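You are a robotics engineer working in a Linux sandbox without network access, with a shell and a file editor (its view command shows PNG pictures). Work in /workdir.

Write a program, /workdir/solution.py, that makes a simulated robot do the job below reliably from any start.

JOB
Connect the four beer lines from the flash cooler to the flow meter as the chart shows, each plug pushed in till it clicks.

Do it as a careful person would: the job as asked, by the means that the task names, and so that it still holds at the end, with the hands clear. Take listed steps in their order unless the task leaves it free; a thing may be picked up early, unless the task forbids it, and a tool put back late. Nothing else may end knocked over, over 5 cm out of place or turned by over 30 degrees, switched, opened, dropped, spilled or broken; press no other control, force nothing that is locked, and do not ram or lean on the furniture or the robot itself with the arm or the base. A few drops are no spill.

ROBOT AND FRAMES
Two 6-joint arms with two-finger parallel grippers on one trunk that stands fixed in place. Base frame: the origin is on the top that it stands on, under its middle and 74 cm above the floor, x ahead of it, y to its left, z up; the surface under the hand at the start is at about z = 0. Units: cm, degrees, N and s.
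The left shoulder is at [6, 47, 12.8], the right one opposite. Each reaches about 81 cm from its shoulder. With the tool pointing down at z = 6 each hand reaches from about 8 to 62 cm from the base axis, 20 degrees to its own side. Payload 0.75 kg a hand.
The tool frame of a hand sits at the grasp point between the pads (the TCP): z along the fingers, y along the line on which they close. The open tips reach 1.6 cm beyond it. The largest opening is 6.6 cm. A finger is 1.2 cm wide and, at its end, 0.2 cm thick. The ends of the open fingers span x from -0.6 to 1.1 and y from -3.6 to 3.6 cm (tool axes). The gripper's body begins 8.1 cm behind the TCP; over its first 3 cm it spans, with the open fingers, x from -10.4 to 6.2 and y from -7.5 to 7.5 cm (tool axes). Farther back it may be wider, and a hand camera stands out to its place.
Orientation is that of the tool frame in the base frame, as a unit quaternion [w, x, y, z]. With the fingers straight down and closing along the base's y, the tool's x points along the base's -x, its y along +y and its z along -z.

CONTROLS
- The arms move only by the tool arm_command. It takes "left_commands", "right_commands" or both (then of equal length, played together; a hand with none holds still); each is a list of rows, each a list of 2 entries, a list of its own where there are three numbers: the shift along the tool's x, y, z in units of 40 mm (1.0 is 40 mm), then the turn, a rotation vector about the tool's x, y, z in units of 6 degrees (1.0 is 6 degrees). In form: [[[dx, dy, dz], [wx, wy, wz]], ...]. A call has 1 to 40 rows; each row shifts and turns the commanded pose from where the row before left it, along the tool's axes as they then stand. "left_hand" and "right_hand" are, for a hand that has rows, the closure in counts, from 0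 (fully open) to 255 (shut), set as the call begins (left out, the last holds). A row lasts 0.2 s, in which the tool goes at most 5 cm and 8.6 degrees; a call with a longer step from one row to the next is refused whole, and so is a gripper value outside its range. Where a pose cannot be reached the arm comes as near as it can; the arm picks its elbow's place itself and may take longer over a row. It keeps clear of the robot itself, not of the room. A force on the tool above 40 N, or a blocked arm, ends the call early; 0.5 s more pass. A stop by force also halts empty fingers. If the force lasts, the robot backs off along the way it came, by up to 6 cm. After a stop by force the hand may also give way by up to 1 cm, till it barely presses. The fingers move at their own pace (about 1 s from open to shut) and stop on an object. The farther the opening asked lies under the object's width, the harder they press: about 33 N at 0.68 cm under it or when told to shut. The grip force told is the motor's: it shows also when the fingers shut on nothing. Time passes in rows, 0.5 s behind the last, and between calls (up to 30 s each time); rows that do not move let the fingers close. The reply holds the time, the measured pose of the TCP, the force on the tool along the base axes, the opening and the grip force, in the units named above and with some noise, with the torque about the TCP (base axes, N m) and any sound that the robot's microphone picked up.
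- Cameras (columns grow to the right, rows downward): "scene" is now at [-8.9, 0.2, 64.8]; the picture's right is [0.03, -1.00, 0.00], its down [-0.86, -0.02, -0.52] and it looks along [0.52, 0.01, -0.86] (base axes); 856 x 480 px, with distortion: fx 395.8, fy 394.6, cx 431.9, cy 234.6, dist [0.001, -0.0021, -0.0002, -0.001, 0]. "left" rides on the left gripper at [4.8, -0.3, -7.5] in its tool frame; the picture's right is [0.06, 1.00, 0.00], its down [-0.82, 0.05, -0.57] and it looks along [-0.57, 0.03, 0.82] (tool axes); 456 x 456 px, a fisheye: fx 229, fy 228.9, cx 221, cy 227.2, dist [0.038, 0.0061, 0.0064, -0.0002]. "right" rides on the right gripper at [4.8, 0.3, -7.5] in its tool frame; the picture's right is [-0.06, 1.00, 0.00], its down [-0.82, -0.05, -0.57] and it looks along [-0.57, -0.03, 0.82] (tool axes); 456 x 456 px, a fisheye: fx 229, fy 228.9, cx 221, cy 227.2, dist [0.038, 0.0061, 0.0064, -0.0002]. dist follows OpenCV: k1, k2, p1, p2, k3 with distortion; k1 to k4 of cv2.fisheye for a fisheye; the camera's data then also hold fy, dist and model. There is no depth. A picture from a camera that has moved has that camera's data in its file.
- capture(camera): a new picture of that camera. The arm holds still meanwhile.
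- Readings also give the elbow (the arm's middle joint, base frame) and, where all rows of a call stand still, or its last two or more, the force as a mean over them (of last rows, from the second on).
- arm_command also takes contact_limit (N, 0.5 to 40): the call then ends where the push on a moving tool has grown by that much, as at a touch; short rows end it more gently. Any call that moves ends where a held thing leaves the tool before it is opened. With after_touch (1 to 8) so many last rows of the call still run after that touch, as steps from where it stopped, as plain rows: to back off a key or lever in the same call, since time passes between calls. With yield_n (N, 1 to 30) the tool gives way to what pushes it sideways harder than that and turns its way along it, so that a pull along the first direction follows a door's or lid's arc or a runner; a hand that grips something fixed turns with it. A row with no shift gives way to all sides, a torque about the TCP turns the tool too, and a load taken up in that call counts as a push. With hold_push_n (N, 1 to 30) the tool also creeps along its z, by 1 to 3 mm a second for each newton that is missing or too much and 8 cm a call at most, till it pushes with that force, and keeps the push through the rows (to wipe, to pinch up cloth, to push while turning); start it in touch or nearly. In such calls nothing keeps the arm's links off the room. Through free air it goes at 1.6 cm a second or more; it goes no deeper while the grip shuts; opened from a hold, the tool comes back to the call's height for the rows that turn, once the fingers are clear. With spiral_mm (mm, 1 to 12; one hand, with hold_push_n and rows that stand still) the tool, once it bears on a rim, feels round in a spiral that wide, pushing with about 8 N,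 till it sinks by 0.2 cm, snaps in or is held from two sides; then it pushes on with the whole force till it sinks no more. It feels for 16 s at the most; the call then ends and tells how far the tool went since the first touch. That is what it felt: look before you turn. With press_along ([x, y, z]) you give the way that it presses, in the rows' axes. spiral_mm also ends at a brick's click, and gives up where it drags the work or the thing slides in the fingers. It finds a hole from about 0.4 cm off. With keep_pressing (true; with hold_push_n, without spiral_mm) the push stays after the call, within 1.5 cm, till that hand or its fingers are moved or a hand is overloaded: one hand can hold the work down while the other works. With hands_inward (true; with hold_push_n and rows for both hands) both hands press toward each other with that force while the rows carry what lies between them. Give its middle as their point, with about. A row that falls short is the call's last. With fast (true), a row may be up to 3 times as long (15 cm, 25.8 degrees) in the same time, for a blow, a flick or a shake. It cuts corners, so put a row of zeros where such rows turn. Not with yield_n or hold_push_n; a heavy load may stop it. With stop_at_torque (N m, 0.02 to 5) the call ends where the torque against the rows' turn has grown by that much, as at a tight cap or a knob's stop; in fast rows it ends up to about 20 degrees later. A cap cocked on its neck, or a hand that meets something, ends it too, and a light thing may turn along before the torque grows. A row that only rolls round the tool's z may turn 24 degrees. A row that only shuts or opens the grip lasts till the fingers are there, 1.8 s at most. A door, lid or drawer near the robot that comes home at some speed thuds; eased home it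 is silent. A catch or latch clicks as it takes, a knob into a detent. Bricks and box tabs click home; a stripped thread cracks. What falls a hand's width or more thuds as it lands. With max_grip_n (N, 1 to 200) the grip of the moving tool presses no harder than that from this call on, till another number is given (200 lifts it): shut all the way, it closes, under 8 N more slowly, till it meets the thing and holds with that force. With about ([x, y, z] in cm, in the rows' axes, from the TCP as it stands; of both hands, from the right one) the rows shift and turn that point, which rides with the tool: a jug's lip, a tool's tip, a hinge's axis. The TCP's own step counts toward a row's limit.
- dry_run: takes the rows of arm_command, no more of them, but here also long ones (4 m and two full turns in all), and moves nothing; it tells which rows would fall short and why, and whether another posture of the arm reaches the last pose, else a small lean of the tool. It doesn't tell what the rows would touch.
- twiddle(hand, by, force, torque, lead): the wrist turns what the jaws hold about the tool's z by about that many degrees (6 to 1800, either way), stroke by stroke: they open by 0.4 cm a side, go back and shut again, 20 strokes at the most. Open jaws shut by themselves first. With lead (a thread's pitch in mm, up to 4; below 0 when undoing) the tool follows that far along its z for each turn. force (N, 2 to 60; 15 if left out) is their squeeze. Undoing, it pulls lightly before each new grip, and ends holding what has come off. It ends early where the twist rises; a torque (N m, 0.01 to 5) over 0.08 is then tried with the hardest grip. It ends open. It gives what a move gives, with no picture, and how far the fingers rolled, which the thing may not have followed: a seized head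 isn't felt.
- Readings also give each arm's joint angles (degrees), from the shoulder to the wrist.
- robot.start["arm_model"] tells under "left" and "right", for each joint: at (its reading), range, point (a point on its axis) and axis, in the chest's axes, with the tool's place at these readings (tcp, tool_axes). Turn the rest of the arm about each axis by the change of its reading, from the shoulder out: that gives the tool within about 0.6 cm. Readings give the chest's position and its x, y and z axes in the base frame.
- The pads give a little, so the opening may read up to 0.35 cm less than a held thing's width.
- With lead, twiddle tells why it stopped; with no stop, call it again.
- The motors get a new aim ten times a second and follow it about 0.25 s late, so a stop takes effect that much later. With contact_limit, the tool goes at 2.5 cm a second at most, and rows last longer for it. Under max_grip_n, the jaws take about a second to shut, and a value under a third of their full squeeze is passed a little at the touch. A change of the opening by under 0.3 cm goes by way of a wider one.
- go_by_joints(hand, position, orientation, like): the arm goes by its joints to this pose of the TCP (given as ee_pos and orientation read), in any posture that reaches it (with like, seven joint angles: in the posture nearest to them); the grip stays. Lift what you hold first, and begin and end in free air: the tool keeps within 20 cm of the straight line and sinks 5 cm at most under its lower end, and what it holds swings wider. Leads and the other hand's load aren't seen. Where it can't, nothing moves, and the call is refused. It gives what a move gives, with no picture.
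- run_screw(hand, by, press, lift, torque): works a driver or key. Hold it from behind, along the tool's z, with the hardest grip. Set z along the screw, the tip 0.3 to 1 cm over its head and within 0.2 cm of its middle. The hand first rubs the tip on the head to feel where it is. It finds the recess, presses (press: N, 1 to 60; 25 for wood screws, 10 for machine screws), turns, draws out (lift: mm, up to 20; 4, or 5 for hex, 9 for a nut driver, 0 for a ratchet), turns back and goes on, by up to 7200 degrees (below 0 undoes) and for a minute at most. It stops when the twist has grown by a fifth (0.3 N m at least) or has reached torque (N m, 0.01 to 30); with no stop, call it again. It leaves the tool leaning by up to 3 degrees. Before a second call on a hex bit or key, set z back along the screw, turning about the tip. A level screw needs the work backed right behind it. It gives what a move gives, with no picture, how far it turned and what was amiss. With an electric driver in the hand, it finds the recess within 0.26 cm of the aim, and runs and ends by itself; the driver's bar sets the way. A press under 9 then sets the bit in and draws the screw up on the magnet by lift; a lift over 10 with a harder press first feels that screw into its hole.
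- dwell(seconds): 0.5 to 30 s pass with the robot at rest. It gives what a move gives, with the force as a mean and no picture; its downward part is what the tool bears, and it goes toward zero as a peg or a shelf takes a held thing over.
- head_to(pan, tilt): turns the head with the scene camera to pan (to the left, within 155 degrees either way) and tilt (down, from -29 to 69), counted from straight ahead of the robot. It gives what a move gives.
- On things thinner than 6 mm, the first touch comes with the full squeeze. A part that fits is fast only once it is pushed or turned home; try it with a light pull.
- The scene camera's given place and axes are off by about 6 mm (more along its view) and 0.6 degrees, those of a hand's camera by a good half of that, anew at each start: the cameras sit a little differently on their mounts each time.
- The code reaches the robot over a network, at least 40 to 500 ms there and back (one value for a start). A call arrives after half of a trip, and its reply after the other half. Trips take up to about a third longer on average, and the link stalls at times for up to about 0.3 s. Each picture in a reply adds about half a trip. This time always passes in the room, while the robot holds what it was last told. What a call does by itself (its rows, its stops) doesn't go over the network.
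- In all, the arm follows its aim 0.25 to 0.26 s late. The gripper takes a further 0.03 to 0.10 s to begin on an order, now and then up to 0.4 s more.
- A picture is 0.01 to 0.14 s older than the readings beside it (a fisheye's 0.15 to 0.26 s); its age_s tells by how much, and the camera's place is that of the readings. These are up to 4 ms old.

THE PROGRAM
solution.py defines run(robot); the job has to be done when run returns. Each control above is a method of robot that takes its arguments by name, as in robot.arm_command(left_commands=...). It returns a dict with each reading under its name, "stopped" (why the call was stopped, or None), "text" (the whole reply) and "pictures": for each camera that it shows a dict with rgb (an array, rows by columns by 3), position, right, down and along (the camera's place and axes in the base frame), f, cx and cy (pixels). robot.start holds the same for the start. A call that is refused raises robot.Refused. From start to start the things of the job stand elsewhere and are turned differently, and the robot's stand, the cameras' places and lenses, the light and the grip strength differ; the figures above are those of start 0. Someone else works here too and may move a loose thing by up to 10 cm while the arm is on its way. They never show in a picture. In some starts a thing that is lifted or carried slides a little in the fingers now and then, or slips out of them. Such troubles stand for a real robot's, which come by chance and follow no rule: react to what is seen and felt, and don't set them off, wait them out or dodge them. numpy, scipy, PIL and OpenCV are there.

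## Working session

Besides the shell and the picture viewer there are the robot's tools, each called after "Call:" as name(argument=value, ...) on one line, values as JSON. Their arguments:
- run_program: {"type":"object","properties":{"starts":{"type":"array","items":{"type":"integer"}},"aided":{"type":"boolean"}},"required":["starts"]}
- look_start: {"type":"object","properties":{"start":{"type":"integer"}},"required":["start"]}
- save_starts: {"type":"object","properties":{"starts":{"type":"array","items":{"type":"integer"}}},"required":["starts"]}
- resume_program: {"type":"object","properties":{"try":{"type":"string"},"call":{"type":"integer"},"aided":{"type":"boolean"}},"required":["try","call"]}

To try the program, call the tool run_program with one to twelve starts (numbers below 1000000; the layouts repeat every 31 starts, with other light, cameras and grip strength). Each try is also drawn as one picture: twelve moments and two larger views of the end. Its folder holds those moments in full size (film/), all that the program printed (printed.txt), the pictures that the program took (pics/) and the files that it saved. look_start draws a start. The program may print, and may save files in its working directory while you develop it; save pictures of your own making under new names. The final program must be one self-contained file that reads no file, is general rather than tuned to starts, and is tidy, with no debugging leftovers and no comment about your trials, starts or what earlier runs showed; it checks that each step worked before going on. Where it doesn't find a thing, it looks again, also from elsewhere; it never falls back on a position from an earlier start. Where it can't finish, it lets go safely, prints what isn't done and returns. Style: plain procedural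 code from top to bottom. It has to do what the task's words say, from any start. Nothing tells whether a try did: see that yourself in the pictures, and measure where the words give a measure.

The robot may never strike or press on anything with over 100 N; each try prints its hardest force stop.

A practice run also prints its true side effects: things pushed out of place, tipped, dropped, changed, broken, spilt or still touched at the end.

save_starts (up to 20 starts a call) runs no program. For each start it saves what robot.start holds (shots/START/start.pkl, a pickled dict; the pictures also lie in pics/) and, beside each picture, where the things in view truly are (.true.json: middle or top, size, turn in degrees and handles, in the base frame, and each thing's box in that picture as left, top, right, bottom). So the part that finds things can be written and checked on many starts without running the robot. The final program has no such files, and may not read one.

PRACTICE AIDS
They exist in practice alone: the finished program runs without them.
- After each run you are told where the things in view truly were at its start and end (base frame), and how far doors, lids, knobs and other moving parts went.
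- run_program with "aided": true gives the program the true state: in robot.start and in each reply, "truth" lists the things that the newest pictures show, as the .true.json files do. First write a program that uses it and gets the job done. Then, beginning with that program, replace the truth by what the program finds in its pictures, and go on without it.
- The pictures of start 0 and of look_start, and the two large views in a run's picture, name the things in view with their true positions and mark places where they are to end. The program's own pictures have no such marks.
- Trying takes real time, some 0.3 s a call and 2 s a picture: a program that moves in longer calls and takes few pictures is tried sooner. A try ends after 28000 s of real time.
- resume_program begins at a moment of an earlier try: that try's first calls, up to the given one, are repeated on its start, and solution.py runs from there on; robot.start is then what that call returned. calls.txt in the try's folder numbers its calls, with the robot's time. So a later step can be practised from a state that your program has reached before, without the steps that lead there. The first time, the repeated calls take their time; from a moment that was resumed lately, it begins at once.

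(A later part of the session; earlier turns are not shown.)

```bash
cd /workdir; cat src/d_hand.py src/e_socket.py src/g_move.py
```

```text
def camera_offset(picture, tcp, tool, width):
    """How far a hand's camera sits from its given place, in tool axes, judged by the open fingertips.

    Returns the offset and the share of the fingertips' outline that matches.
    """
    rgb = picture["rgb"].astype(np.float32)
    dullness = 2 * rgb.min(2) - 3 * rgb.max(2)
    outline = np.array([[-1.05, 0.55], [0.0, -0.02], [0.9, -0.02], [0.35, 1.95]])
    along = np.linspace(0.1, 0.9, 6)[:, None]

    def match(offsets):
        total = length = 0
        for side in (-1, 1):
            points = np.c_[outline[:, 0], side * (width / 2 + outline[:, 1]), np.full(4, FINGER_END)]
            pixels = project(picture, tcp + (points - offsets[:, None]) @ tool.T)
            span = np.diff(pixels, axis=1)
            slope = sample(edges, pixels[:, :-1, None] + along * span[:, :, None]).mean(2)
            total += side * (slope[..., 1] * span[..., 0] - slope[..., 0] * span[..., 1]).sum(1)
            length += np.linalg.norm(span, axis=2).sum(1)
        return total / length

    offset = np.zeros(3)
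    for blur, spread in ((3.0, 0.4), (1.0, 0.1)):
        edges = edge_field(dullness, blur, 6.0)
        offset = search(match, offset, [spread] * 3, 6)
    return offset, float(match(offset[None])[0])


# ---------------------------------------------------------------- seeing sockets

def grey_image(picture):
    return np.sqrt(picture["rgb"].astype(np.float32).mean(2) * 128)


def socket_likeness(picture, free, centres):
    """How much each place looks like a dark bore in an even grey ring; free marks the pixels that count."""
    grey = grey_image(picture)

    def level(points):
        pixels = project(picture, centres[..., None, :] + points)
        values, weights = sample(grey, pixels), sample(free, pixels) + 1e-4
        mean = np.average(values, -1, weights)
        return mean, np.sqrt(np.average(np.square(values - mean[..., None]), -1, weights)), weights.mean(-1)

    bore, _, bore_seen = level(circle(0.55 * BORE_RADIUS, 6))
    ring, uneven, ring_seen = level(circle((BORE_RADIUS + RING_RADIUS) / 2 + 0.03, 12))
    return np.maximum(ring - bore - 1.5 * uneven, 0) / (ring + 10) * ramp(np.minimum(bore_seen, ring_seen), 0.1, 0.45)


def row_places(centres, frames):
    """The four sockets of rows with these middles and frames, from left to right."""
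    steps = (1.5 - np.arange(4))[:, None] * SOCKET_PITCH
    return centres[..., None, :] + steps * frames[..., None, :, 1]


def rows_in_scene(picture):
    """The middles of the cooler's and the meter's rows of sockets, or None. The meter's face is the dark one."""
    step = SOCKET_PITCH / 22
    grid = np.stack(np.meshgrid(np.arange(35, 70, step), np.arange(-40, 70, step), [SOCKET_HEIGHT]), -1)[:, :, 0]
    likeness = socket_likeness(picture, np.ones(picture["rgb"].shape[:2], np.float32), grid)
    likeness = cv2.dilate(likeness.astype(np.float32), np.ones((3, 3), np.uint8))
    scores = np.max([np.prod([np.roll(likeness, (22 * i - 33, round(slant * (i - 1.5))), (0, 1)) for i in range(4)], 0)
                     for slant in (-1.3, 0, 1.3)], 0) ** 0.25
    scores = cv2.blur(scores, (3, 3))
    middles = []
    for _ in range(2):
        if scores.max() < 0.05:
            return None
        middles.append(grid[np.unravel_index(scores.argmax(), scores.shape)])
        scores[np.abs(grid[..., 1] - middles[-1][1]) < 4 * SOCKET_PITCH] = 0
    between = np.array([[0, i * SOCKET_PITCH, 0] for i in (-1, 0, 1)])
    middles.sort(key=lambda middle: -sample(grey_image(picture), project(picture, middle + between)).mean())
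    return {"cooler": middles[0], "meter": middles[1]}


def ring_match(picture, edges, centres, frames):
    """How well sockets lie on the picture's edges: the sum along the rims of bore and ring, in pixels."""
    total = 0
    for radius in (BORE_RADIUS, RING_RADIUS):
        pixels = project(picture, centres[..., None, :] + circle(radius, 28) @ np.swapaxes(frames, -1, -2))
        span = (np.roll(pixels, -1, -2) - np.roll(pixels, 1, -2)) / 2
        slope = sample(edges, pixels)
        flux = slope[..., 0] * span[..., 1] - slope[..., 1] * span[..., 0]
        total += 1.5 * flux.sum(-1) if radius == BORE_RADIUS else np.maximum(-flux, 0.5 * flux).sum(-1)
    return total


def fit_row(picture, near):
    """The middle and frame of the row of sockets near a point, seen whole by a hand's camera, or None."""
    step = 0.15
    aside, up = np.arange(-16, 16, step), np.arange(-6, 6, step)
    grid = near + np.stack(np.meshgrid([0], aside, up, indexing="ij"), -1)[0]
    likeness = socket_likeness(picture, np.ones(picture["rgb"].shape[:2], np.float32), grid).astype(np.float32)
    tops = np.argwhere((likeness == cv2.dilate(likeness, np.ones((15, 15), np.uint8))) & (likeness > 0.1))
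    spots = grid[tuple(tops[np.argsort(-likeness[tuple(tops.T)])[:8]].T)]
    fours = [np.array(four) for four in itertools.combinations(sorted(spots, key=lambda spot: -spot[1]), 4)]
    if not fours:
        return None
    four = min(fours, key=lambda spots: np.abs(np.diff(spots, axis=0) + [0, SOCKET_PITCH, 0]).sum())
    if np.abs(np.diff(four, axis=0) + [0, SOCKET_PITCH, 0]).max() > 1.5 or np.abs(np.diff(four, 2, axis=0)).max() > 0.7:
        return None

    def poses(rows):
        return four.mean(0) + rows[:, :3], Rotation.from_euler("xz", rows[:, 3:], degrees=True).as_matrix()

    def near_spots(rows):
        return -np.square(project(picture, row_places(*poses(rows))) - project(picture, four)).sum((1, 2))

    def on_edges(rows):
        centres, frames = poses(rows)
        return ring_match(picture, edges, row_places(centres, frames), frames[:, None]).sum(1)

    edges = edge_field(grey_image(picture), 0.9, 2.0)
    best = search(near_spots, np.zeros(5), [2.5, 1, 1.5, 4, 5], 14)
    centres, frames = poses(search(on_edges, best, [0.15, 0.08, 0.1, 0.4, 0.8], 8)[None])
    return centres[0], frames[0]


def fit_socket(picture, free, near, frame, within, depth):
    """The middle of the socket near a point, or None. depth tells how far off the point may be along the view."""
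    steps = np.arange(-within, within, 0.06)
    grid = near + np.stack(np.meshgrid([0], steps, steps), -1).reshape(-1, 3) @ frame.T
    likeness = socket_likeness(picture, free, grid)
    if likeness.max() < 0.12:
        return None
    spot = grid[likeness > 0.9 * likeness.max()].mean(0)
    ways = np.array([unit(spot - picture["position"]), frame[:, 1], frame[:, 2]])
    edges = edge_field(grey_image(picture), 0.9, 2.0) * cv2.erode(free, np.ones((3, 3), np.uint8))[..., None]

    def score(rows):
        return ring_match(picture, edges, spot + rows @ ways, frame) - np.square(rows[:, 0] / depth)

    return spot + search(score, np.zeros(3), [depth, 0.12, 0.12], 8) @ ways


# ---------------------------------------------------------------- arms
# A pose is [x, y, z, yaw, pitch, roll]. At zero angles the fingers point down; pitch leans their tips
# toward yaw, which is the way a held plug points, and roll turns the hand about that way.

def tool_frame(pose):
    return Rotation.from_euler("ZXY", [pose[3], pose[5], 180 - pose[4]], degrees=True).as_matrix()


def wrapped(angle):
    return (angle + 180) % 360 - 180


def shifted(pose, shift):
    return pose + np.r_[shift, 0, 0, 0]


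def slant(pose):
    """The upward direction that runs midway between the fingers of a rolled hand."""
    return turn("ZX", [pose[3], pose[5]]) @ UP


def raised(pose, height):
    return shifted(pose, height * slant(pose))


def pose_of(position, frame, yaw_near):
    yaw, roll, lean = Rotation.from_matrix(frame).as_euler("ZXY", degrees=True)
    return np.r_[position, yaw_near + wrapped(yaw - yaw_near), wrapped(180 - lean), roll]


def arm_chain(start, hand):
    """An arm's joint axes, ranges and tool in the base frame, as they stand at the start."""
    model, chest = start["arm_model"][hand], np.array(start["chest axes"], float)
    chain = {name: np.array(model[name], float)[JOINTS] for name in ("at", "range", "point", "axis")}
    chain["point"] = chain["point"] @ chest + start["chest position"]
    chain["axis"] = unit(chain["axis"] @ chest)
    chain["tcp"] = np.array(model["tcp"]) @ chest + start["chest position"]
    chain["tool"] = Rotation.from_matrix((np.array(model["tool_axes"]) @ chest).T).as_matrix()
    return chain


def forward(chain, joints):
    """The tool's position and frame at these joint angles, and its motion for a radian of each joint."""
    turns = Rotation.from_rotvec(chain["axis"] * (joints - chain["at"])[:, None], degrees=True).as_matrix()
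    frame, shift, points, axes = np.eye(3), np.zeros(3), [], []
    for point, axis, rotation in zip(chain["point"], chain["axis"], turns):
        points.append(frame @ point + shift)
        axes.append(frame @ axis)
        shift = shift + frame @ (point - rotation @ point)
        frame = frame @ rotation
    position = frame @ chain["tcp"] + shift
    return position, frame @ chain["tool"], np.c_[np.cross(axes, position - np.array(points)), 20 * np.array(axes)].T


def inverse(chain, joints, pose):
    """The joint angles near the given ones that put the tool at a pose, or None."""
    wanted = tool_frame(pose)
    for _ in range(25):
        position, frame, motion = forward(chain, joints)
        error = np.r_[pose[:3] - position, 20 * Rotation.from_matrix(wanted @ frame.T).as_rotvec()]
        if np.linalg.norm(error) < 0.005:
            return joints
        step = np.degrees(np.linalg.solve(motion.T @ motion + 0.3 * np.eye(6), motion.T @ error))
        joints = joints + step * min(1, 20 / np.abs(step).max())
    return None


def between(first, last, step, swing):
    """Poses on the straight way from first (left out) to last, at most step cm and swing degrees apart."""
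    change = last - first
    count = int(max(np.linalg.norm(change[:3]) / step, np.linalg.norm(change[3:]) / swing)) + 1
    return [first + change * (i + 1) / count for i in range(count)]


def route_margin(chain, joints, poses):
    """By how many degrees the arm stays off its stops, its full stretch and a straight wrist along a route."""
    margin = np.inf
    for first, last in zip(poses, poses[1:]):
        for pose in between(first, last, 10, 20):
            joints = inverse(chain, joints, pose)
            if joints is None:
                return -np.inf
            margin = min(margin, *(joints - chain["range"][:, 0]), *(chain["range"][:, 1] - joints),
                         (joints[2] - STRAIGHT_ELBOW) / 2, joints[4] - 5)
            if margin < 0:
                return margin
    return margin


def take_readings(rig, reply):
    for hand in HANDS:
        arm = rig[hand]
        w, x, y, z = reply[hand + "_orientation"]
        arm["pose"] = pose_of(reply[hand + "_ee_pos"], Rotation.from_quat([x, y, z, w]).as_matrix(), arm["aim"][3])
        coarse = np.array(reply[hand + "_joint angles"], float)[JOINTS]
        fine = inverse(arm["chain"], coarse, arm["pose"])
        arm["joints"] = coarse if fine is None else fine
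        arm["width"], arm["force"] = reply[hand + "_width"], np.array(reply[hand + "_contact_force"])
    rig["clicked"] |= any(line.startswith("heard") and ("snap" in line or "click" in line)
                          for line in reply["text"].splitlines())


def command(rig, hand, poses, opening=None, **options):
    """Send the hand's aim through these poses, a row each. Returns whether nothing stopped it."""
    arm, robot, rows = rig[hand], rig["robot"], []
    for first, last in zip([arm["aim"]] + poses, poses):
        frame = tool_frame(first)
        swing = Rotation.from_matrix(frame.T @ tool_frame(last)).as_rotvec(degrees=True)
        rows.append([((last[:3] - first[:3]) @ frame / 4).tolist(), (swing / 6).tolist()])
    if opening is not None:
        options[hand + "_hand"] = round(255 * (1 - opening / FULL_OPENING))
    for first in range(0, len(rows), 40):
        try:
            reply = robot.arm_command(**{hand + "_commands": rows[first:first + 40]}, **options)
        except robot.Refused:
            return False
        arm["aim"] = poses[first:first + 40][-1]
        take_readings(rig, reply)
        if reply["stopped"]:
            arm["aim"], arm["lead"], arm["hindered"] = arm["pose"], np.zeros(6), True
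            return False
    return True


def aim_with_lead(arm, joints, lead):
    return pose_of(*forward(arm["chain"], joints + lead)[:2], arm["aim"][3])


def move(rig, hand, pose, step=3.0, opening=None, **options):
    """Go straight to a pose through free air. Returns whether the hand got there unhindered.

    A joint trails its aim by its dead band, so the aim leads by that much in the way the joint is going.
    """
    arm = rig[hand]
    before = near_end = joints = arm["joints"]
    for passed in between(arm["pose"], pose, 4, 10):
        near_end, joints = joints, inverse(arm["chain"], joints, passed)
        if joints is None:
            return False
    way = np.sign(joints - near_end) * (np.abs(joints - near_end) > 0.025)
    lead = np.where(way == 0, arm["lead"], way * DEAD_BAND)
    aim = aim_with_lead(arm, joints, lead)
    aim[3] = pose[3] + wrapped(aim[3] - pose[3])
    poses = between(arm["aim"], aim, step, min(2.2 * step + 1, 6.7))
    poses[-1:] = [(poses[-2] + 2 * aim) / 3, aim, aim] if len(poses) > 1 else [aim, aim]
    if not command(rig, hand, poses, opening, **options):
        return False
    moved = (arm["joints"] - before) * way > 0.06
    arm["lead"] = np.where(moved, lead, np.clip(joints + lead - arm["joints"], -DEAD_BAND, DEAD_BAND))
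    arm["aim"] = aim_with_lead(arm, arm["joints"], arm["lead"])
    return bool(np.linalg.norm(arm["pose"][:3] - pose[:3]) < 2.5)


def follow(rig, hand, poses, step=2.0, opening=None):
    """Go through these poses slowly, and stop at whatever holds the hand back. Returns whether it got through."""
    return all(move(rig, hand, pose, step, opening, contact_limit=GENTLE) for pose in poses)


def bring(rig, hand, point, place, tool):
    """Move a point given in the tool's axes to a place, with the tool in this frame. Returns whether it got there."""
    return move(rig, hand, pose_of(place - tool @ point, tool, 0), 1.0)


def tool_point(arm, point):
    """Where a point given in the tool's axes is now."""
    return arm["pose"][:3] + tool_frame(arm["pose"]) @ point


def press(rig, hand, pose, point, way, force, shakes=0):
    """Aim so that the hand, if something holds it at a pose, pushes there with a force along way and no other.

    Shaking the joints across their dead bands lets the hand give way to the sides.
    Returns whether the arm could push so hard.
    """
    arm = rig[hand]
    joints = inverse(arm["chain"], arm["joints"], pose)
    if joints is None:
        return False
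    _, frame, motion = forward(arm["chain"], joints)
    torques = motion.T @ np.r_[way, np.cross(frame @ point, way) / 20] * force / 100
    going = np.sign(np.linalg.lstsq(motion, np.r_[way, 0, 0, 0], rcond=None)[0])
    swings = 1.3 * np.sign(np.sin(np.outer(np.arange(shakes) + 0.3, [3.1, 1.6, 2.1, 2.6, 1.3, 1.9])))
    poses = [arm["aim"]]
    for signs in [*swings, going]:
        aim = aim_with_lead(arm, joints, np.degrees(torques / STIFFNESS) + signs * DEAD_BAND)
        poses += between(poses[-1], aim, 0.6, 2.5) + [aim]
    return command(rig, hand, poses[1:] + poses[-1:] * (0 if force < 15 else 4))


def relax(rig, hand):
    """Stop pushing, without moving the hand."""
    arm = rig[hand]
    command(rig, hand, between(arm["aim"], arm["pose"], 0.8, 3))
    arm["lead"] = np.zeros(6)


def touch(rig, hand, shift):
    """Shift the hand until it meets something. Returns whether it did."""
    aim = rig[hand]["aim"]
    return not command(rig, hand, between(aim, shifted(aim, shift), 0.2, 5), contact_limit=4)


def touch_down(rig, hand, depth, ease=0.4):
    """Lower the hand by at most depth until it meets something, then ease off."""
    if touch(rig, hand, -depth * slant(rig[hand]["aim"])):
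        command(rig, hand, [raised(rig[hand]["aim"], ease)])


def set_opening(rig, hand, opening):
    command(rig, hand, [rig[hand]["aim"]] * 5, opening)


def look(rig, hand):
    """A picture from a hand's camera, with the camera's place corrected."""
    picture = dict(rig["robot"].capture(camera=hand)["pictures"][hand])
    picture["position"] = picture["position"] + tool_frame(rig[hand]["pose"]) @ rig[hand]["camera"]
    return picture


def make_rig(robot):
    """All that the program knows: of each hand its chain, aim and readings, and of the job how far it has come."""
    rig = {"robot": robot, "view": None, "clicked": False, "plugged": set(), "misses": [], "failures": [],
           "tries": dict.fromkeys(JOBS, 0), "setbacks": dict.fromkeys(JOBS, 0)}
    for hand in HANDS:
        rig[hand] = {"chain": arm_chain(robot.start, hand), "aim": np.zeros(6), "lead": np.zeros(6),
                     "hindered": False, "camera": np.zeros(3), "offset": np.zeros(3), "rows": {}}
    take_readings(rig, robot.start)
    for hand in HANDS:
        rig[hand]["aim"] = rig[hand]["pose"]
    return rig
```

```bash
cd /workdir; cat src/h_plan.py; sed -n 1,230p src/i_job.py
```

```text
# ---------------------------------------------------------------- planning
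# Each hand has its own idea of where things are; its offset leads there from the head camera's.
# A plan names its kind ("plug in", "move" or "pull"), the hand, what it is to take and its poses on the way.

def hold_pose(centre, yaw, pitch, roll):
    """The pose at which the fingers lie on a level plug's body, or on a hose."""
    offset = [-0.1 - 0.018 * pitch, 0, HOLD_HEIGHT + 0.015 * abs(roll)]
    return np.r_[centre + turn("ZX", [yaw, roll]) @ offset, yaw, pitch, roll]


def row_of(rig, hand, name):
    """A unit's row of sockets as a hand finds it: its middle and its frame."""
    return rig[hand]["rows"].get(name, (rig["rows"][name] + rig[hand]["offset"], np.eye(3)))


def socket_of(rig, hand, job):
    colour, name = job
    return row_places(*row_of(rig, hand, name))[CHART[colour][name]]


def socket_in_scene(rig, job):
    colour, name = job
    return row_places(rig["rows"][name], np.eye(3))[CHART[colour][name]]


def other_end(job):
    return job[0], "cooler" if job[1] == "meter" else "meter"


def outward(rig, job):
    """The side, 1 for left and -1 for right, on which a job's unit stands beside the other."""
    return np.sign(rig["rows"][job[1]][1] - rig["rows"][other_end(job)[1]][1])


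def obstacles(rig, hand):
    """Boxes (low corner, high corner) around the robot, the units, what stands near them and the plugs that are in."""
    boxes = [row_of(rig, hand, name)[0] + box for name in KEEP_OUT for box in np.array(KEEP_OUT[name])]
    boxes += [socket_of(rig, hand, job) + [[-4, -0.8, -0.8], [0, 0.8, 0.8]] for job in rig["plugged"]]
    return np.array(boxes + ROBOT_BOXES)


def clearance(rig, hand, poses):
    """The least room that the hand has along a route, after an allowance for the error of its readings."""
    boxes, balls = obstacles(rig, hand), np.concatenate([HAND_BALLS, np.multiply(HAND_BALLS, [1, -1, 1, 1])])
    passed = [pose for first, last in zip(poses, poses[1:]) for pose in between(first, last, 3, 12)]
    points = np.array([pose[:3] + balls[:, :3] @ tool_frame(pose).T for pose in passed])[:, :, None]
    outside = np.maximum(boxes[:, 0] - points, points - boxes[:, 1])
    distances = np.linalg.norm(np.maximum(outside, 0), axis=3) + np.minimum(outside.max(3), 0)
    return float((distances.min((0, 2)) - balls[:, 3] - 0.3 - 0.06 * np.abs(balls[:, 2])).min())


def route_score(rig, hand, poses, tight=0):
    """Above 0 if the hand can go through these poses from its parking place. The last tight ones may near a unit."""
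    room = clearance(rig, hand, poses[:len(poses) - tight])
    if room < 0:
        return room
    margin = route_margin(rig[hand]["chain"], rig[hand]["parked"], [PARK[hand]] + poses)
    return min(margin, 6 * room, 14)


def way_down(rig, grasp):
    """Poses from high up to a grasp on the table. The second, for a first look, keeps well off the units."""
    above, face = raised(grasp, 7), rig["rows"]["meter"][0]
    above[0] -= 2.5 * ramp(grasp[0], face - 16, face - 10)
    return [np.r_[min(above[0], face - 12), above[1], 20, grasp[3], min(grasp[4], 30), grasp[5]],
            above, raised(grasp, HOVER), grasp]


def way_across(rig, grasp, goal):
    """Poses that lift a plug, draw it back from the units and turn it above a goal."""
    back = rig["rows"]["meter"][0] - 17
    return [raised(grasp, 7),
            np.r_[min(grasp[0], back), 0.85 * grasp[1] + 0.15 * goal[1], 13, grasp[3], min(grasp[4], 30), grasp[5]],
            np.r_[min(goal[0], back), goal[1], 13, goal[3], min(goal[4], 30), goal[5]]]


def way_in(rig, hand, job, pitch, roll):
    """Poses that bring a held plug in front of a job's socket, and into it."""
    way = row_of(rig, hand, job[1])[1][:, 0]
    home = hold_pose(socket_of(rig, hand, job) - (BODY_HALF + 0.4) * way, heading(way), pitch, roll)
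    return [shifted(home, [-14, 0, 9]), shifted(home, [-8, 0, 3]), home]


def best_plan(rig, job, plans):
    """The plan with the best score, or None. It counts against a plan if its hand and lean have failed at this job."""
    def worth(plan):
        alike = [1 + np.sum(np.abs(grasp - plan["down"][-1])[4:] < 4)
                 for failed, hand, grasp in rig["failures"] if (failed, hand) == (job, plan["hand"])]
        return plan["score"] - 3 * sum(alike)

    return max(plans, key=worth, default=None)


def plan_plugging(rig, job, place, yaw):
    """The best plan that takes a plug from the table straight to its socket, or None."""
    plans = []
    for hand, pitch in itertools.product(HANDS, PITCHES[job[1]]):
        if job[1] not in rig[hand]["rows"]:
            continue
        centre = place + rig[hand]["offset"] * [1, 1, 0]
        grasps = [way_down(rig, hold_pose(centre, yaw, pitch, roll)) for roll in ROLLS if abs(roll) <= 20]
        entries = [way_in(rig, hand, job, pitch, roll) for roll in (0, -12, 12, -24, 24)]
        down = max(grasps, key=lambda poses: route_score(rig, hand, poses) - 0.02 * abs(poses[-1][5]) ** 1.7)
        entry = max(entries, key=lambda poses: route_score(rig, hand, poses, 1) - 0.15 * abs(poses[-1][5]))
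        across = way_across(rig, down[-1], entry[1]) + [entry[1]]
        score = route_score(rig, hand, down + across + [entry[2]], 1)
        if score > 0:
            aside = abs(entry[-1][1] - rig[hand]["chain"]["point"][0, 1])
            score -= 0.2 * abs(down[-1][5]) + 0.05 * abs(entry[-1][5]) + 0.04 * pitch + 0.7 * max(aside - PUSH_REACH, 0)
            plans.append({"kind": "plug in", "hand": hand, "centre": centre, "yaw": yaw, "down": down, "across": across,
                          "score": score})
    return best_plan(rig, job, plans)


def plan_transfer(rig, job, kind, place, yaw, rest_place, rest_yaw):
    """The best plan that takes a plug or a hose from one place on the table to another, or None."""
    plans = []
    for hand, flip, pitch, roll in itertools.product(HANDS, (0, -180, 180), (5, 25, 45), ROLLS if kind == "move" else [0]):
        offset = rig[hand]["offset"] * [1, 1, 0]
        down = way_down(rig, hold_pose(place + offset, yaw + flip, pitch, roll))
        if abs(yaw + flip) > 200 or route_score(rig, hand, down) <= 0:
            continue
        rest = hold_pose(rest_place + offset, yaw + flip + wrapped(rest_yaw - yaw), pitch, 0)
        across = way_across(rig, down[-1], rest) + [raised(rest, 3)]
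        score = route_score(rig, hand, down + across + [rest])
        if score > 0:
            plans.append({"kind": kind, "hand": hand, "centre": place + offset, "yaw": yaw, "down": down, "across": across,
                          "score": score - 0.008 * roll ** 2 - 0.02 * abs(flip) - 0.05 * abs(pitch - 20)})
    return best_plan(rig, job, plans)


def resting_places(rig, job, near):
    """Places and yaws on the bare table from which a plug can be taken straight to its socket, the best first."""
    socket, side = socket_in_scene(rig, job), outward(rig, job)
    places = np.array([[socket[0] - back, socket[1] + side * aside, BODY_RADIUS]
                       for aside, back in itertools.product(range(-6, 22, 3), range(13, 29, 3))])
    if other_end(job) in rig["plugged"]:
        places = places[np.linalg.norm(places - socket_in_scene(rig, other_end(job)), axis=1) < LINE_REACH]
    around = np.array(list(itertools.product(np.arange(-2.5, 2.6, 0.5), np.arange(-5, 5.1, 0.5), [0])))
    bare = sample(rig["masks"]["table"], project(rig["scene"], places[:, None] + around)).mean(1)
    for index in np.argsort(np.linalg.norm(places - near, axis=1) - 100 * bare)[:16]:
        plans = [plan_plugging(rig, job, places[index], side * yaw) for yaw in (65, 95)]
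        if all(plan and plan["score"] > 5 for plan in plans):
            yield places[index], side * 70


def plan_moving(rig, job, place, yaw):
    """A plan that lays a plug where it can be taken to its socket from, or None."""
    plans = (plan_transfer(rig, job, "move", place, yaw, *rest) for rest in itertools.islice(resting_places(rig, job, place), 4))
    return next(filter(None, plans), None)


def plan_pulling(rig, job, place, _):
    """A plan that draws a plug into the open by its hose, or None. A plug without a place is at the hose's outer end."""
    socket, side, middle = socket_in_scene(rig, job), outward(rig, job), np.mean(list(rig["rows"].values()), 0)
    spots = [(spot, yaw) for _, spot, yaw in find_hose(rig["scene"], rig["masks"], job[0], middle - [25, 0, 0], 42)
             if spot[0] < socket[0] - 2]
    if not spots:
        return None
    if place is None:
        place = max((spot for spot, _ in spots), key=lambda spot: side * spot[1]) + [0, 6 * side, 0]
    pull = (socket + [-22, 4 * side, 0] - place) * [1, 1, 0]
    if np.linalg.norm(pull) < 10:
        pull = np.array([-10.0, 0, 0])
    for spot, yaw in sorted(spots, key=lambda found: np.linalg.norm(found[0] - place)):
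        length = np.linalg.norm(spot - place)
        goal = np.clip(spot + pull * (1 + length / 40), [18, middle[1] - 28, 0], middle + [-14, 30, 0])
        if other_end(job) in rig["plugged"]:
            anchor = np.r_[socket_in_scene(rig, other_end(job))[:2], goal[2]]
            goal = anchor + (goal - anchor) * min(1, (LINE_REACH - length) / np.linalg.norm(goal - anchor))
        if 5 < length < 30 and np.linalg.norm(goal - spot) > 5:
            plan = plan_transfer(rig, job, "pull", spot, yaw, goal, yaw)
            if plan:
                return plan
    return None


# ---------------------------------------------------------------- looking around

def unhook(rig, hand):
    """Free a finger from a line's loop: go where the loop is slack, and rise straight out of it."""
    middle, own_side = np.mean([row_of(rig, hand, name)[0] for name in KEEP_OUT], 0), np.sign(PARK[hand][1])
    for aside in (0, 4, 8, 12):
        low = np.array([middle[0] - 8, middle[1] + own_side * aside, 11, 0, 15, 0])
        poses = [low, shifted(low, [-4, 0, 19])]
        if route_score(rig, hand, poses) > 0:
            follow(rig, hand, poses, opening=3.0)
            return


def swing_to_parking(rig, hand):
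    """Take a hand that has no straight way to its parking place there by its joints."""
    arm, robot = rig[hand], rig["robot"]
    x, y, z, w = Rotation.from_matrix(tool_frame(PARK[hand])).as_quat().tolist()
    try:
        reply = robot.go_by_joints(hand=hand, position=PARK[hand][:3].tolist(), orientation=[w, x, y, z],
                                   like=np.insert(arm["parked"], 2, 0).tolist())
    except robot.Refused:
        return
    arm["aim"] = PARK[hand]
    take_readings(rig, reply)
    if reply["stopped"]:
        arm["aim"] = arm["pose"]


def park(rig, hand):
    """Raise the hand and take it to its place at the side, out of the head camera's view. Returns whether it got there."""
    arm, back = rig[hand], rig["rows"]["meter"][0] - 15
    for limit in (GENTLE, GENTLE, 1.5 * GENTLE, 2 * GENTLE):
        pose, arm["hindered"] = arm["pose"], False
        way_up = [shifted(pose, [-3 * (pose[0] > back), 0, 5]),
                  np.r_[min(pose[0], back), pose[1], 22, pose[3], min(pose[4], 30), pose[5]]] if pose[2] < 18 else []
        for pose in way_up + [PARK[hand]]:
            if not arm["hindered"]:
                move(rig, hand, pose, contact_limit=limit)
        if np.linalg.norm(arm["pose"][:3] - PARK[hand][:3]) < 5:
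            return True
        (unhook if arm["hindered"] else swing_to_parking)(rig, hand)
    return False


def look_over_table(rig, view):
    """Keep a new picture from the head camera, taken with the head turned to this view."""
    if view != rig["view"]:
        rig["robot"].head_to(pan=view[0], tilt=view[1])
        rig["robot"].dwell(seconds=0.5)
    rig["view"], rig["scene"] = view, rig["robot"].capture(camera="scene")["pictures"]["scene"]
    rig["masks"] = colour_masks(rig["scene"])


def calibrate(rig, hand):
    """Find where the hand's camera sits, from its view of the open fingers over the table."""
    arm = rig[hand]
    picture = rig["robot"].capture(camera=hand)["pictures"][hand]
    return camera_offset(picture, arm["pose"][:3], tool_frame(arm["pose"]), arm["width"])


def survey(rig, hand, name):
    """Find a unit's row of sockets with a hand's camera, from as many places as it takes."""
    middle, inward = rig["rows"][name], -1 if hand == "left" else 1
    for back, aside in ((12, 0), (12, -5), (14, -9), (15, 0), (10, -3)):
        pose = np.array([middle[0] - back, middle[1] + inward * aside, 14, 0, 45, 0])
        if route_score(rig, hand, [shifted(pose, [-4, 0, 6]), pose]) < 3:
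            continue
        if move(rig, hand, shifted(pose, [-4, 0, 6])) and follow(rig, hand, [pose], 3.0):
            row = fit_row(look(rig, hand), middle)
            if row and np.linalg.norm(row[0] - middle) < 7:
                rig[hand]["rows"][name] = row
                rig[hand]["offset"] = np.mean([row[0] - rig["rows"][key] for key, row in rig[hand]["rows"].items()], 0)
                return


def still_plugged(rig, job):
    """Whether the head camera sees its line's colour right in front of a job's socket."""
    around = np.array(list(itertools.product(np.arange(-3, 0, 0.3), np.arange(-2, 2.1, 0.3), [0])))
    return sample(rig["masks"][job[0]], project(rig["scene"], socket_in_scene(rig, job) + around)).mean() > 0.14


def loose_plugs(rig, colour):
    """A line's loose plugs in the head camera's picture, as {job: (score, centre, yaw)}."""
    middle, found = np.mean(list(rig["rows"].values()), 0), []
    taken = [project(rig["scene"], socket_in_scene(rig, job) - [1.5, 0, 0]) for job in rig["plugged"] if job[0] == colour]
    for score, centre, yaw in find_plugs(rig["scene"], rig["masks"], colour, middle - [25, 0, 0], 52):
        behind = any(centre[0] > row[0] + 1.5 and abs(centre[1] - row[1]) < 13 for row in rig["rows"].values())
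        in_socket = any(np.linalg.norm(project(rig["scene"], centre) - pixel) < 12 for pixel in taken)
        score *= 0.6 ** sum(other == colour and np.linalg.norm(place - centre) < 3 for other, place in rig["misses"])
        if score > 0.3 and not behind and not in_socket and centre[0] < middle[0] + 10:
            found.append((score, centre, yaw))
    found.sort(key=lambda plug: -plug[0])
    jobs = [job for job in JOBS if job[0] == colour and job not in rig["plugged"]]
    choices = [dict(zip(order, found)) for order in itertools.permutations(jobs)]
    return min(choices, key=lambda plugs: sum(score ** 4 * (centre[1] - rig["rows"][job[1]][1]) ** 2
                                              for job, (score, centre, _) in plugs.items()))


# ---------------------------------------------------------------- taking a plug and putting it down

def plug_on_table(picture, colour, centre, yaw, searching):
    """The centre and yaw of the plug that a hand's picture shows at a place or, searching, near it; or None."""
    guesses = [(centre, yaw)]
    if searching:
        found = find_plugs(picture, colour_masks(picture), colour, centre, 6)
        guesses = [(spot, way) for _, spot, way in found if abs(wrapped(way - yaw)) < 40][:4]
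    for spot, way in guesses:
        view = unit(spot - picture["position"])
        fits = [fit_plug(picture, colour, spot - nearer * view, turn("ZX", [way, rolled]), [0.8, 0.6, 0.6, 8, 5, 10])
                for nearer, rolled in ((0, 0), (1, 0), (0.5, 22.5))]
        spot, frame, quality = max(fits, key=lambda fit: fit[2])
        if quality > GOOD_FIT:
            return spot, yaw + wrapped(heading(frame[:, 0]) - yaw)
    return None


def hose_on_table(picture, colour, centre, yaw, searching):
    """The nearest point of the hose that a hand's picture shows near a place, and its yaw; or None."""
    found = find_hose(picture, colour_masks(picture), colour, centre, 5 if searching else 2)
    if not found:
        return None
    _, spot, way = min(found, key=lambda place: np.linalg.norm(place[1] - centre) - 3 * place[0])
    axis = turn("z", way)[:, 0]
    return spot + axis * np.clip((centre - spot) @ axis, -1, 1), yaw + wrapped(2 * (way - yaw)) / 2


def held_plug(rig, hand, picture, colour, hold):
    """The held plug's centre and frame in the tool's axes, or None. It may have slid or dipped since its last hold."""
    tcp, tool = rig[hand]["pose"][:3], tool_frame(rig[hand]["pose"])
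    centre, frame = tcp + tool @ hold[0], tool @ hold[1]
    fits = []
    for slips, least in (([(0, 0), (0.5, 0), (-0.5, 0), (0, 7), (0, -7)], GOOD_FIT + 0.04),
                         (itertools.product((-2, -1, 0, 1), (-18, 0, 18)), GOOD_FIT)):
        fits += [fit_plug(picture, colour, centre + slid * frame[:, 0], frame @ turn("y", dipped), [0.5, 0.15, 0.3, 4, 5, 1.5])
                 for slid, dipped in slips]
        best = max(fits, key=lambda fit: fit[2])
        if best[2] > least:
            return tool.T @ (best[0] - tcp), tool.T @ best[1]
    return None


def holding(rig, hand, radius=BODY_RADIUS):
    """Whether the fingers are shut on something as thick as a plug's body, or on something of this radius."""
    return -0.42 < rig[hand]["width"] - 2 * radius < 0.2


def aim_grasp(rig, plan, colour):
    """Bring the open fingers above what a plan is to take, by sight. Returns its centre and the grasp, or None."""
    hand, grasp, seen = plan["hand"], plan["down"][-1], (plan["centre"], plan["yaw"])
    arm, turned, sight = rig[hand], grasp[3] - plan["yaw"], hose_on_table if plan["kind"] == "pull" else plug_on_table
    if not (move(rig, hand, plan["down"][0], opening=2.6) and follow(rig, hand, plan["down"][1:2])):
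        return None
    seen = sight(look(rig, hand), colour, *seen, True)
    if seen is None:
        rig["misses"].append((colour, plan["centre"] - arm["offset"] * [1, 1, 0]))
        return None
    for looks in range(3):
        misread = np.clip(seen[0] - plan["centre"], -1.5, 1.5)
        grasps = [hold_pose(seen[0], seen[1] + turned, grasp[4], grasp[5] + more) for more in (0, -5, 5, -10, 10, -15, 15)]
        grasp = next((pose for pose in grasps if abs(pose[5]) < 39
                      and clearance(rig, hand, [shifted(raised(pose, up), -misread) for up in (HOVER, 0)]) > -0.2), None)
        if grasp is None:
            return None
        if looks and np.linalg.norm(np.cross(arm["pose"][:3] - grasp[:3], slant(grasp))) < 0.6:
            break
        if not follow(rig, hand, [raised(grasp, HOVER)], 1.5):
            return None
        if looks < 2:
            seen = sight(look(rig, hand), colour, *seen, False) or seen
    return seen[0], grasp


def pick_up(rig, plan, colour):
    """Shut the fingers on what a plan is to take. Returns its centre and frame in the tool's axes, or None.

    A plug that is to be pushed into its socket has to lie well between the fingers.
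    """
    hand, radius = plan["hand"], HOSE_RADIUS if plan["kind"] == "pull" else BODY_RADIUS
    aimed = aim_grasp(rig, plan, colour)
    if aimed is None:
        return None
    centre, grasp = aimed
    follow(rig, hand, [raised(grasp, height) for height in (2.1, 1.3)], 1.0)
    touch_down(rig, hand, 2.8)
    set_opening(rig, hand, 2 * radius + 0.25)
    touch_down(rig, hand, 1.6, radius / 2)
    set_opening(rig, hand, 0)
    if not holding(rig, hand, radius):
        return None
    tool = tool_frame(grasp)
    hold = tool.T @ (centre - grasp[:3]), tool.T @ turn("ZX", [grasp[3], grasp[5]])
    if plan["kind"] != "plug in":
        return hold
    seen = held_plug(rig, hand, look(rig, hand), colour, hold)
    if seen is None:
        return None
    ahead, aside, above = (seen[0] - hold[0]) @ hold[1]
    return seen if abs(ahead) < 1.0 and abs(aside) < 0.5 and -1.75 < seen[0] @ hold[1][:, 2] and above < 0.8 else None


def let_go(rig, hand):
    """Open the fingers a little and draw them up and away from whatever lay between them."""
    set_opening(rig, hand, 3.0)
    pose = rig[hand]["pose"]
    move(rig, hand, shifted(pose, 2 * UP - 2 * tool_frame(pose)[:, 2]), 1.0)


def lay_down(rig, hand):
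    """Lower what the hand holds to the table, clear of the units, and let go of it."""
    pose, back = rig[hand]["pose"], rig["rows"]["meter"][0] - 14
    if pose[0] > back + 3 and pose[2] > 4:
        move(rig, hand, shifted(pose, [back - 4 - pose[0], 0, 1]), 1.5)
    pose = rig[hand]["pose"]
    move(rig, hand, np.r_[pose[:2], min(pose[2], 5), pose[3:]], 1.5)
    touch_down(rig, hand, 4.5)
    let_go(rig, hand)


# ---------------------------------------------------------------- plugging in

def finger_gap(rig, hand, picture, hold):
    """A mask of the pixels that show what lies beyond the shut fingers and their plug."""
    arm = rig[hand]
    tcp, tool, side = arm["pose"][:3], tool_frame(arm["pose"]), arm["width"] / 2 + 0.12
    depths = np.linspace(-6, 4, 12)
    gap = np.array([[-1.05, side, z] for z in depths] + [[-1.05, -side, z] for z in depths[::-1]])
    parts = ((-BODY_HALF, BODY_RADIUS + 0.08), (BODY_HALF, BODY_RADIUS + 0.08), (TIP, STEM_RADIUS + 0.05))
    plug = hold[0] + np.concatenate([circle(radius, 16) + [along, 0, 0] for along, radius in parts]) @ hold[1].T
```

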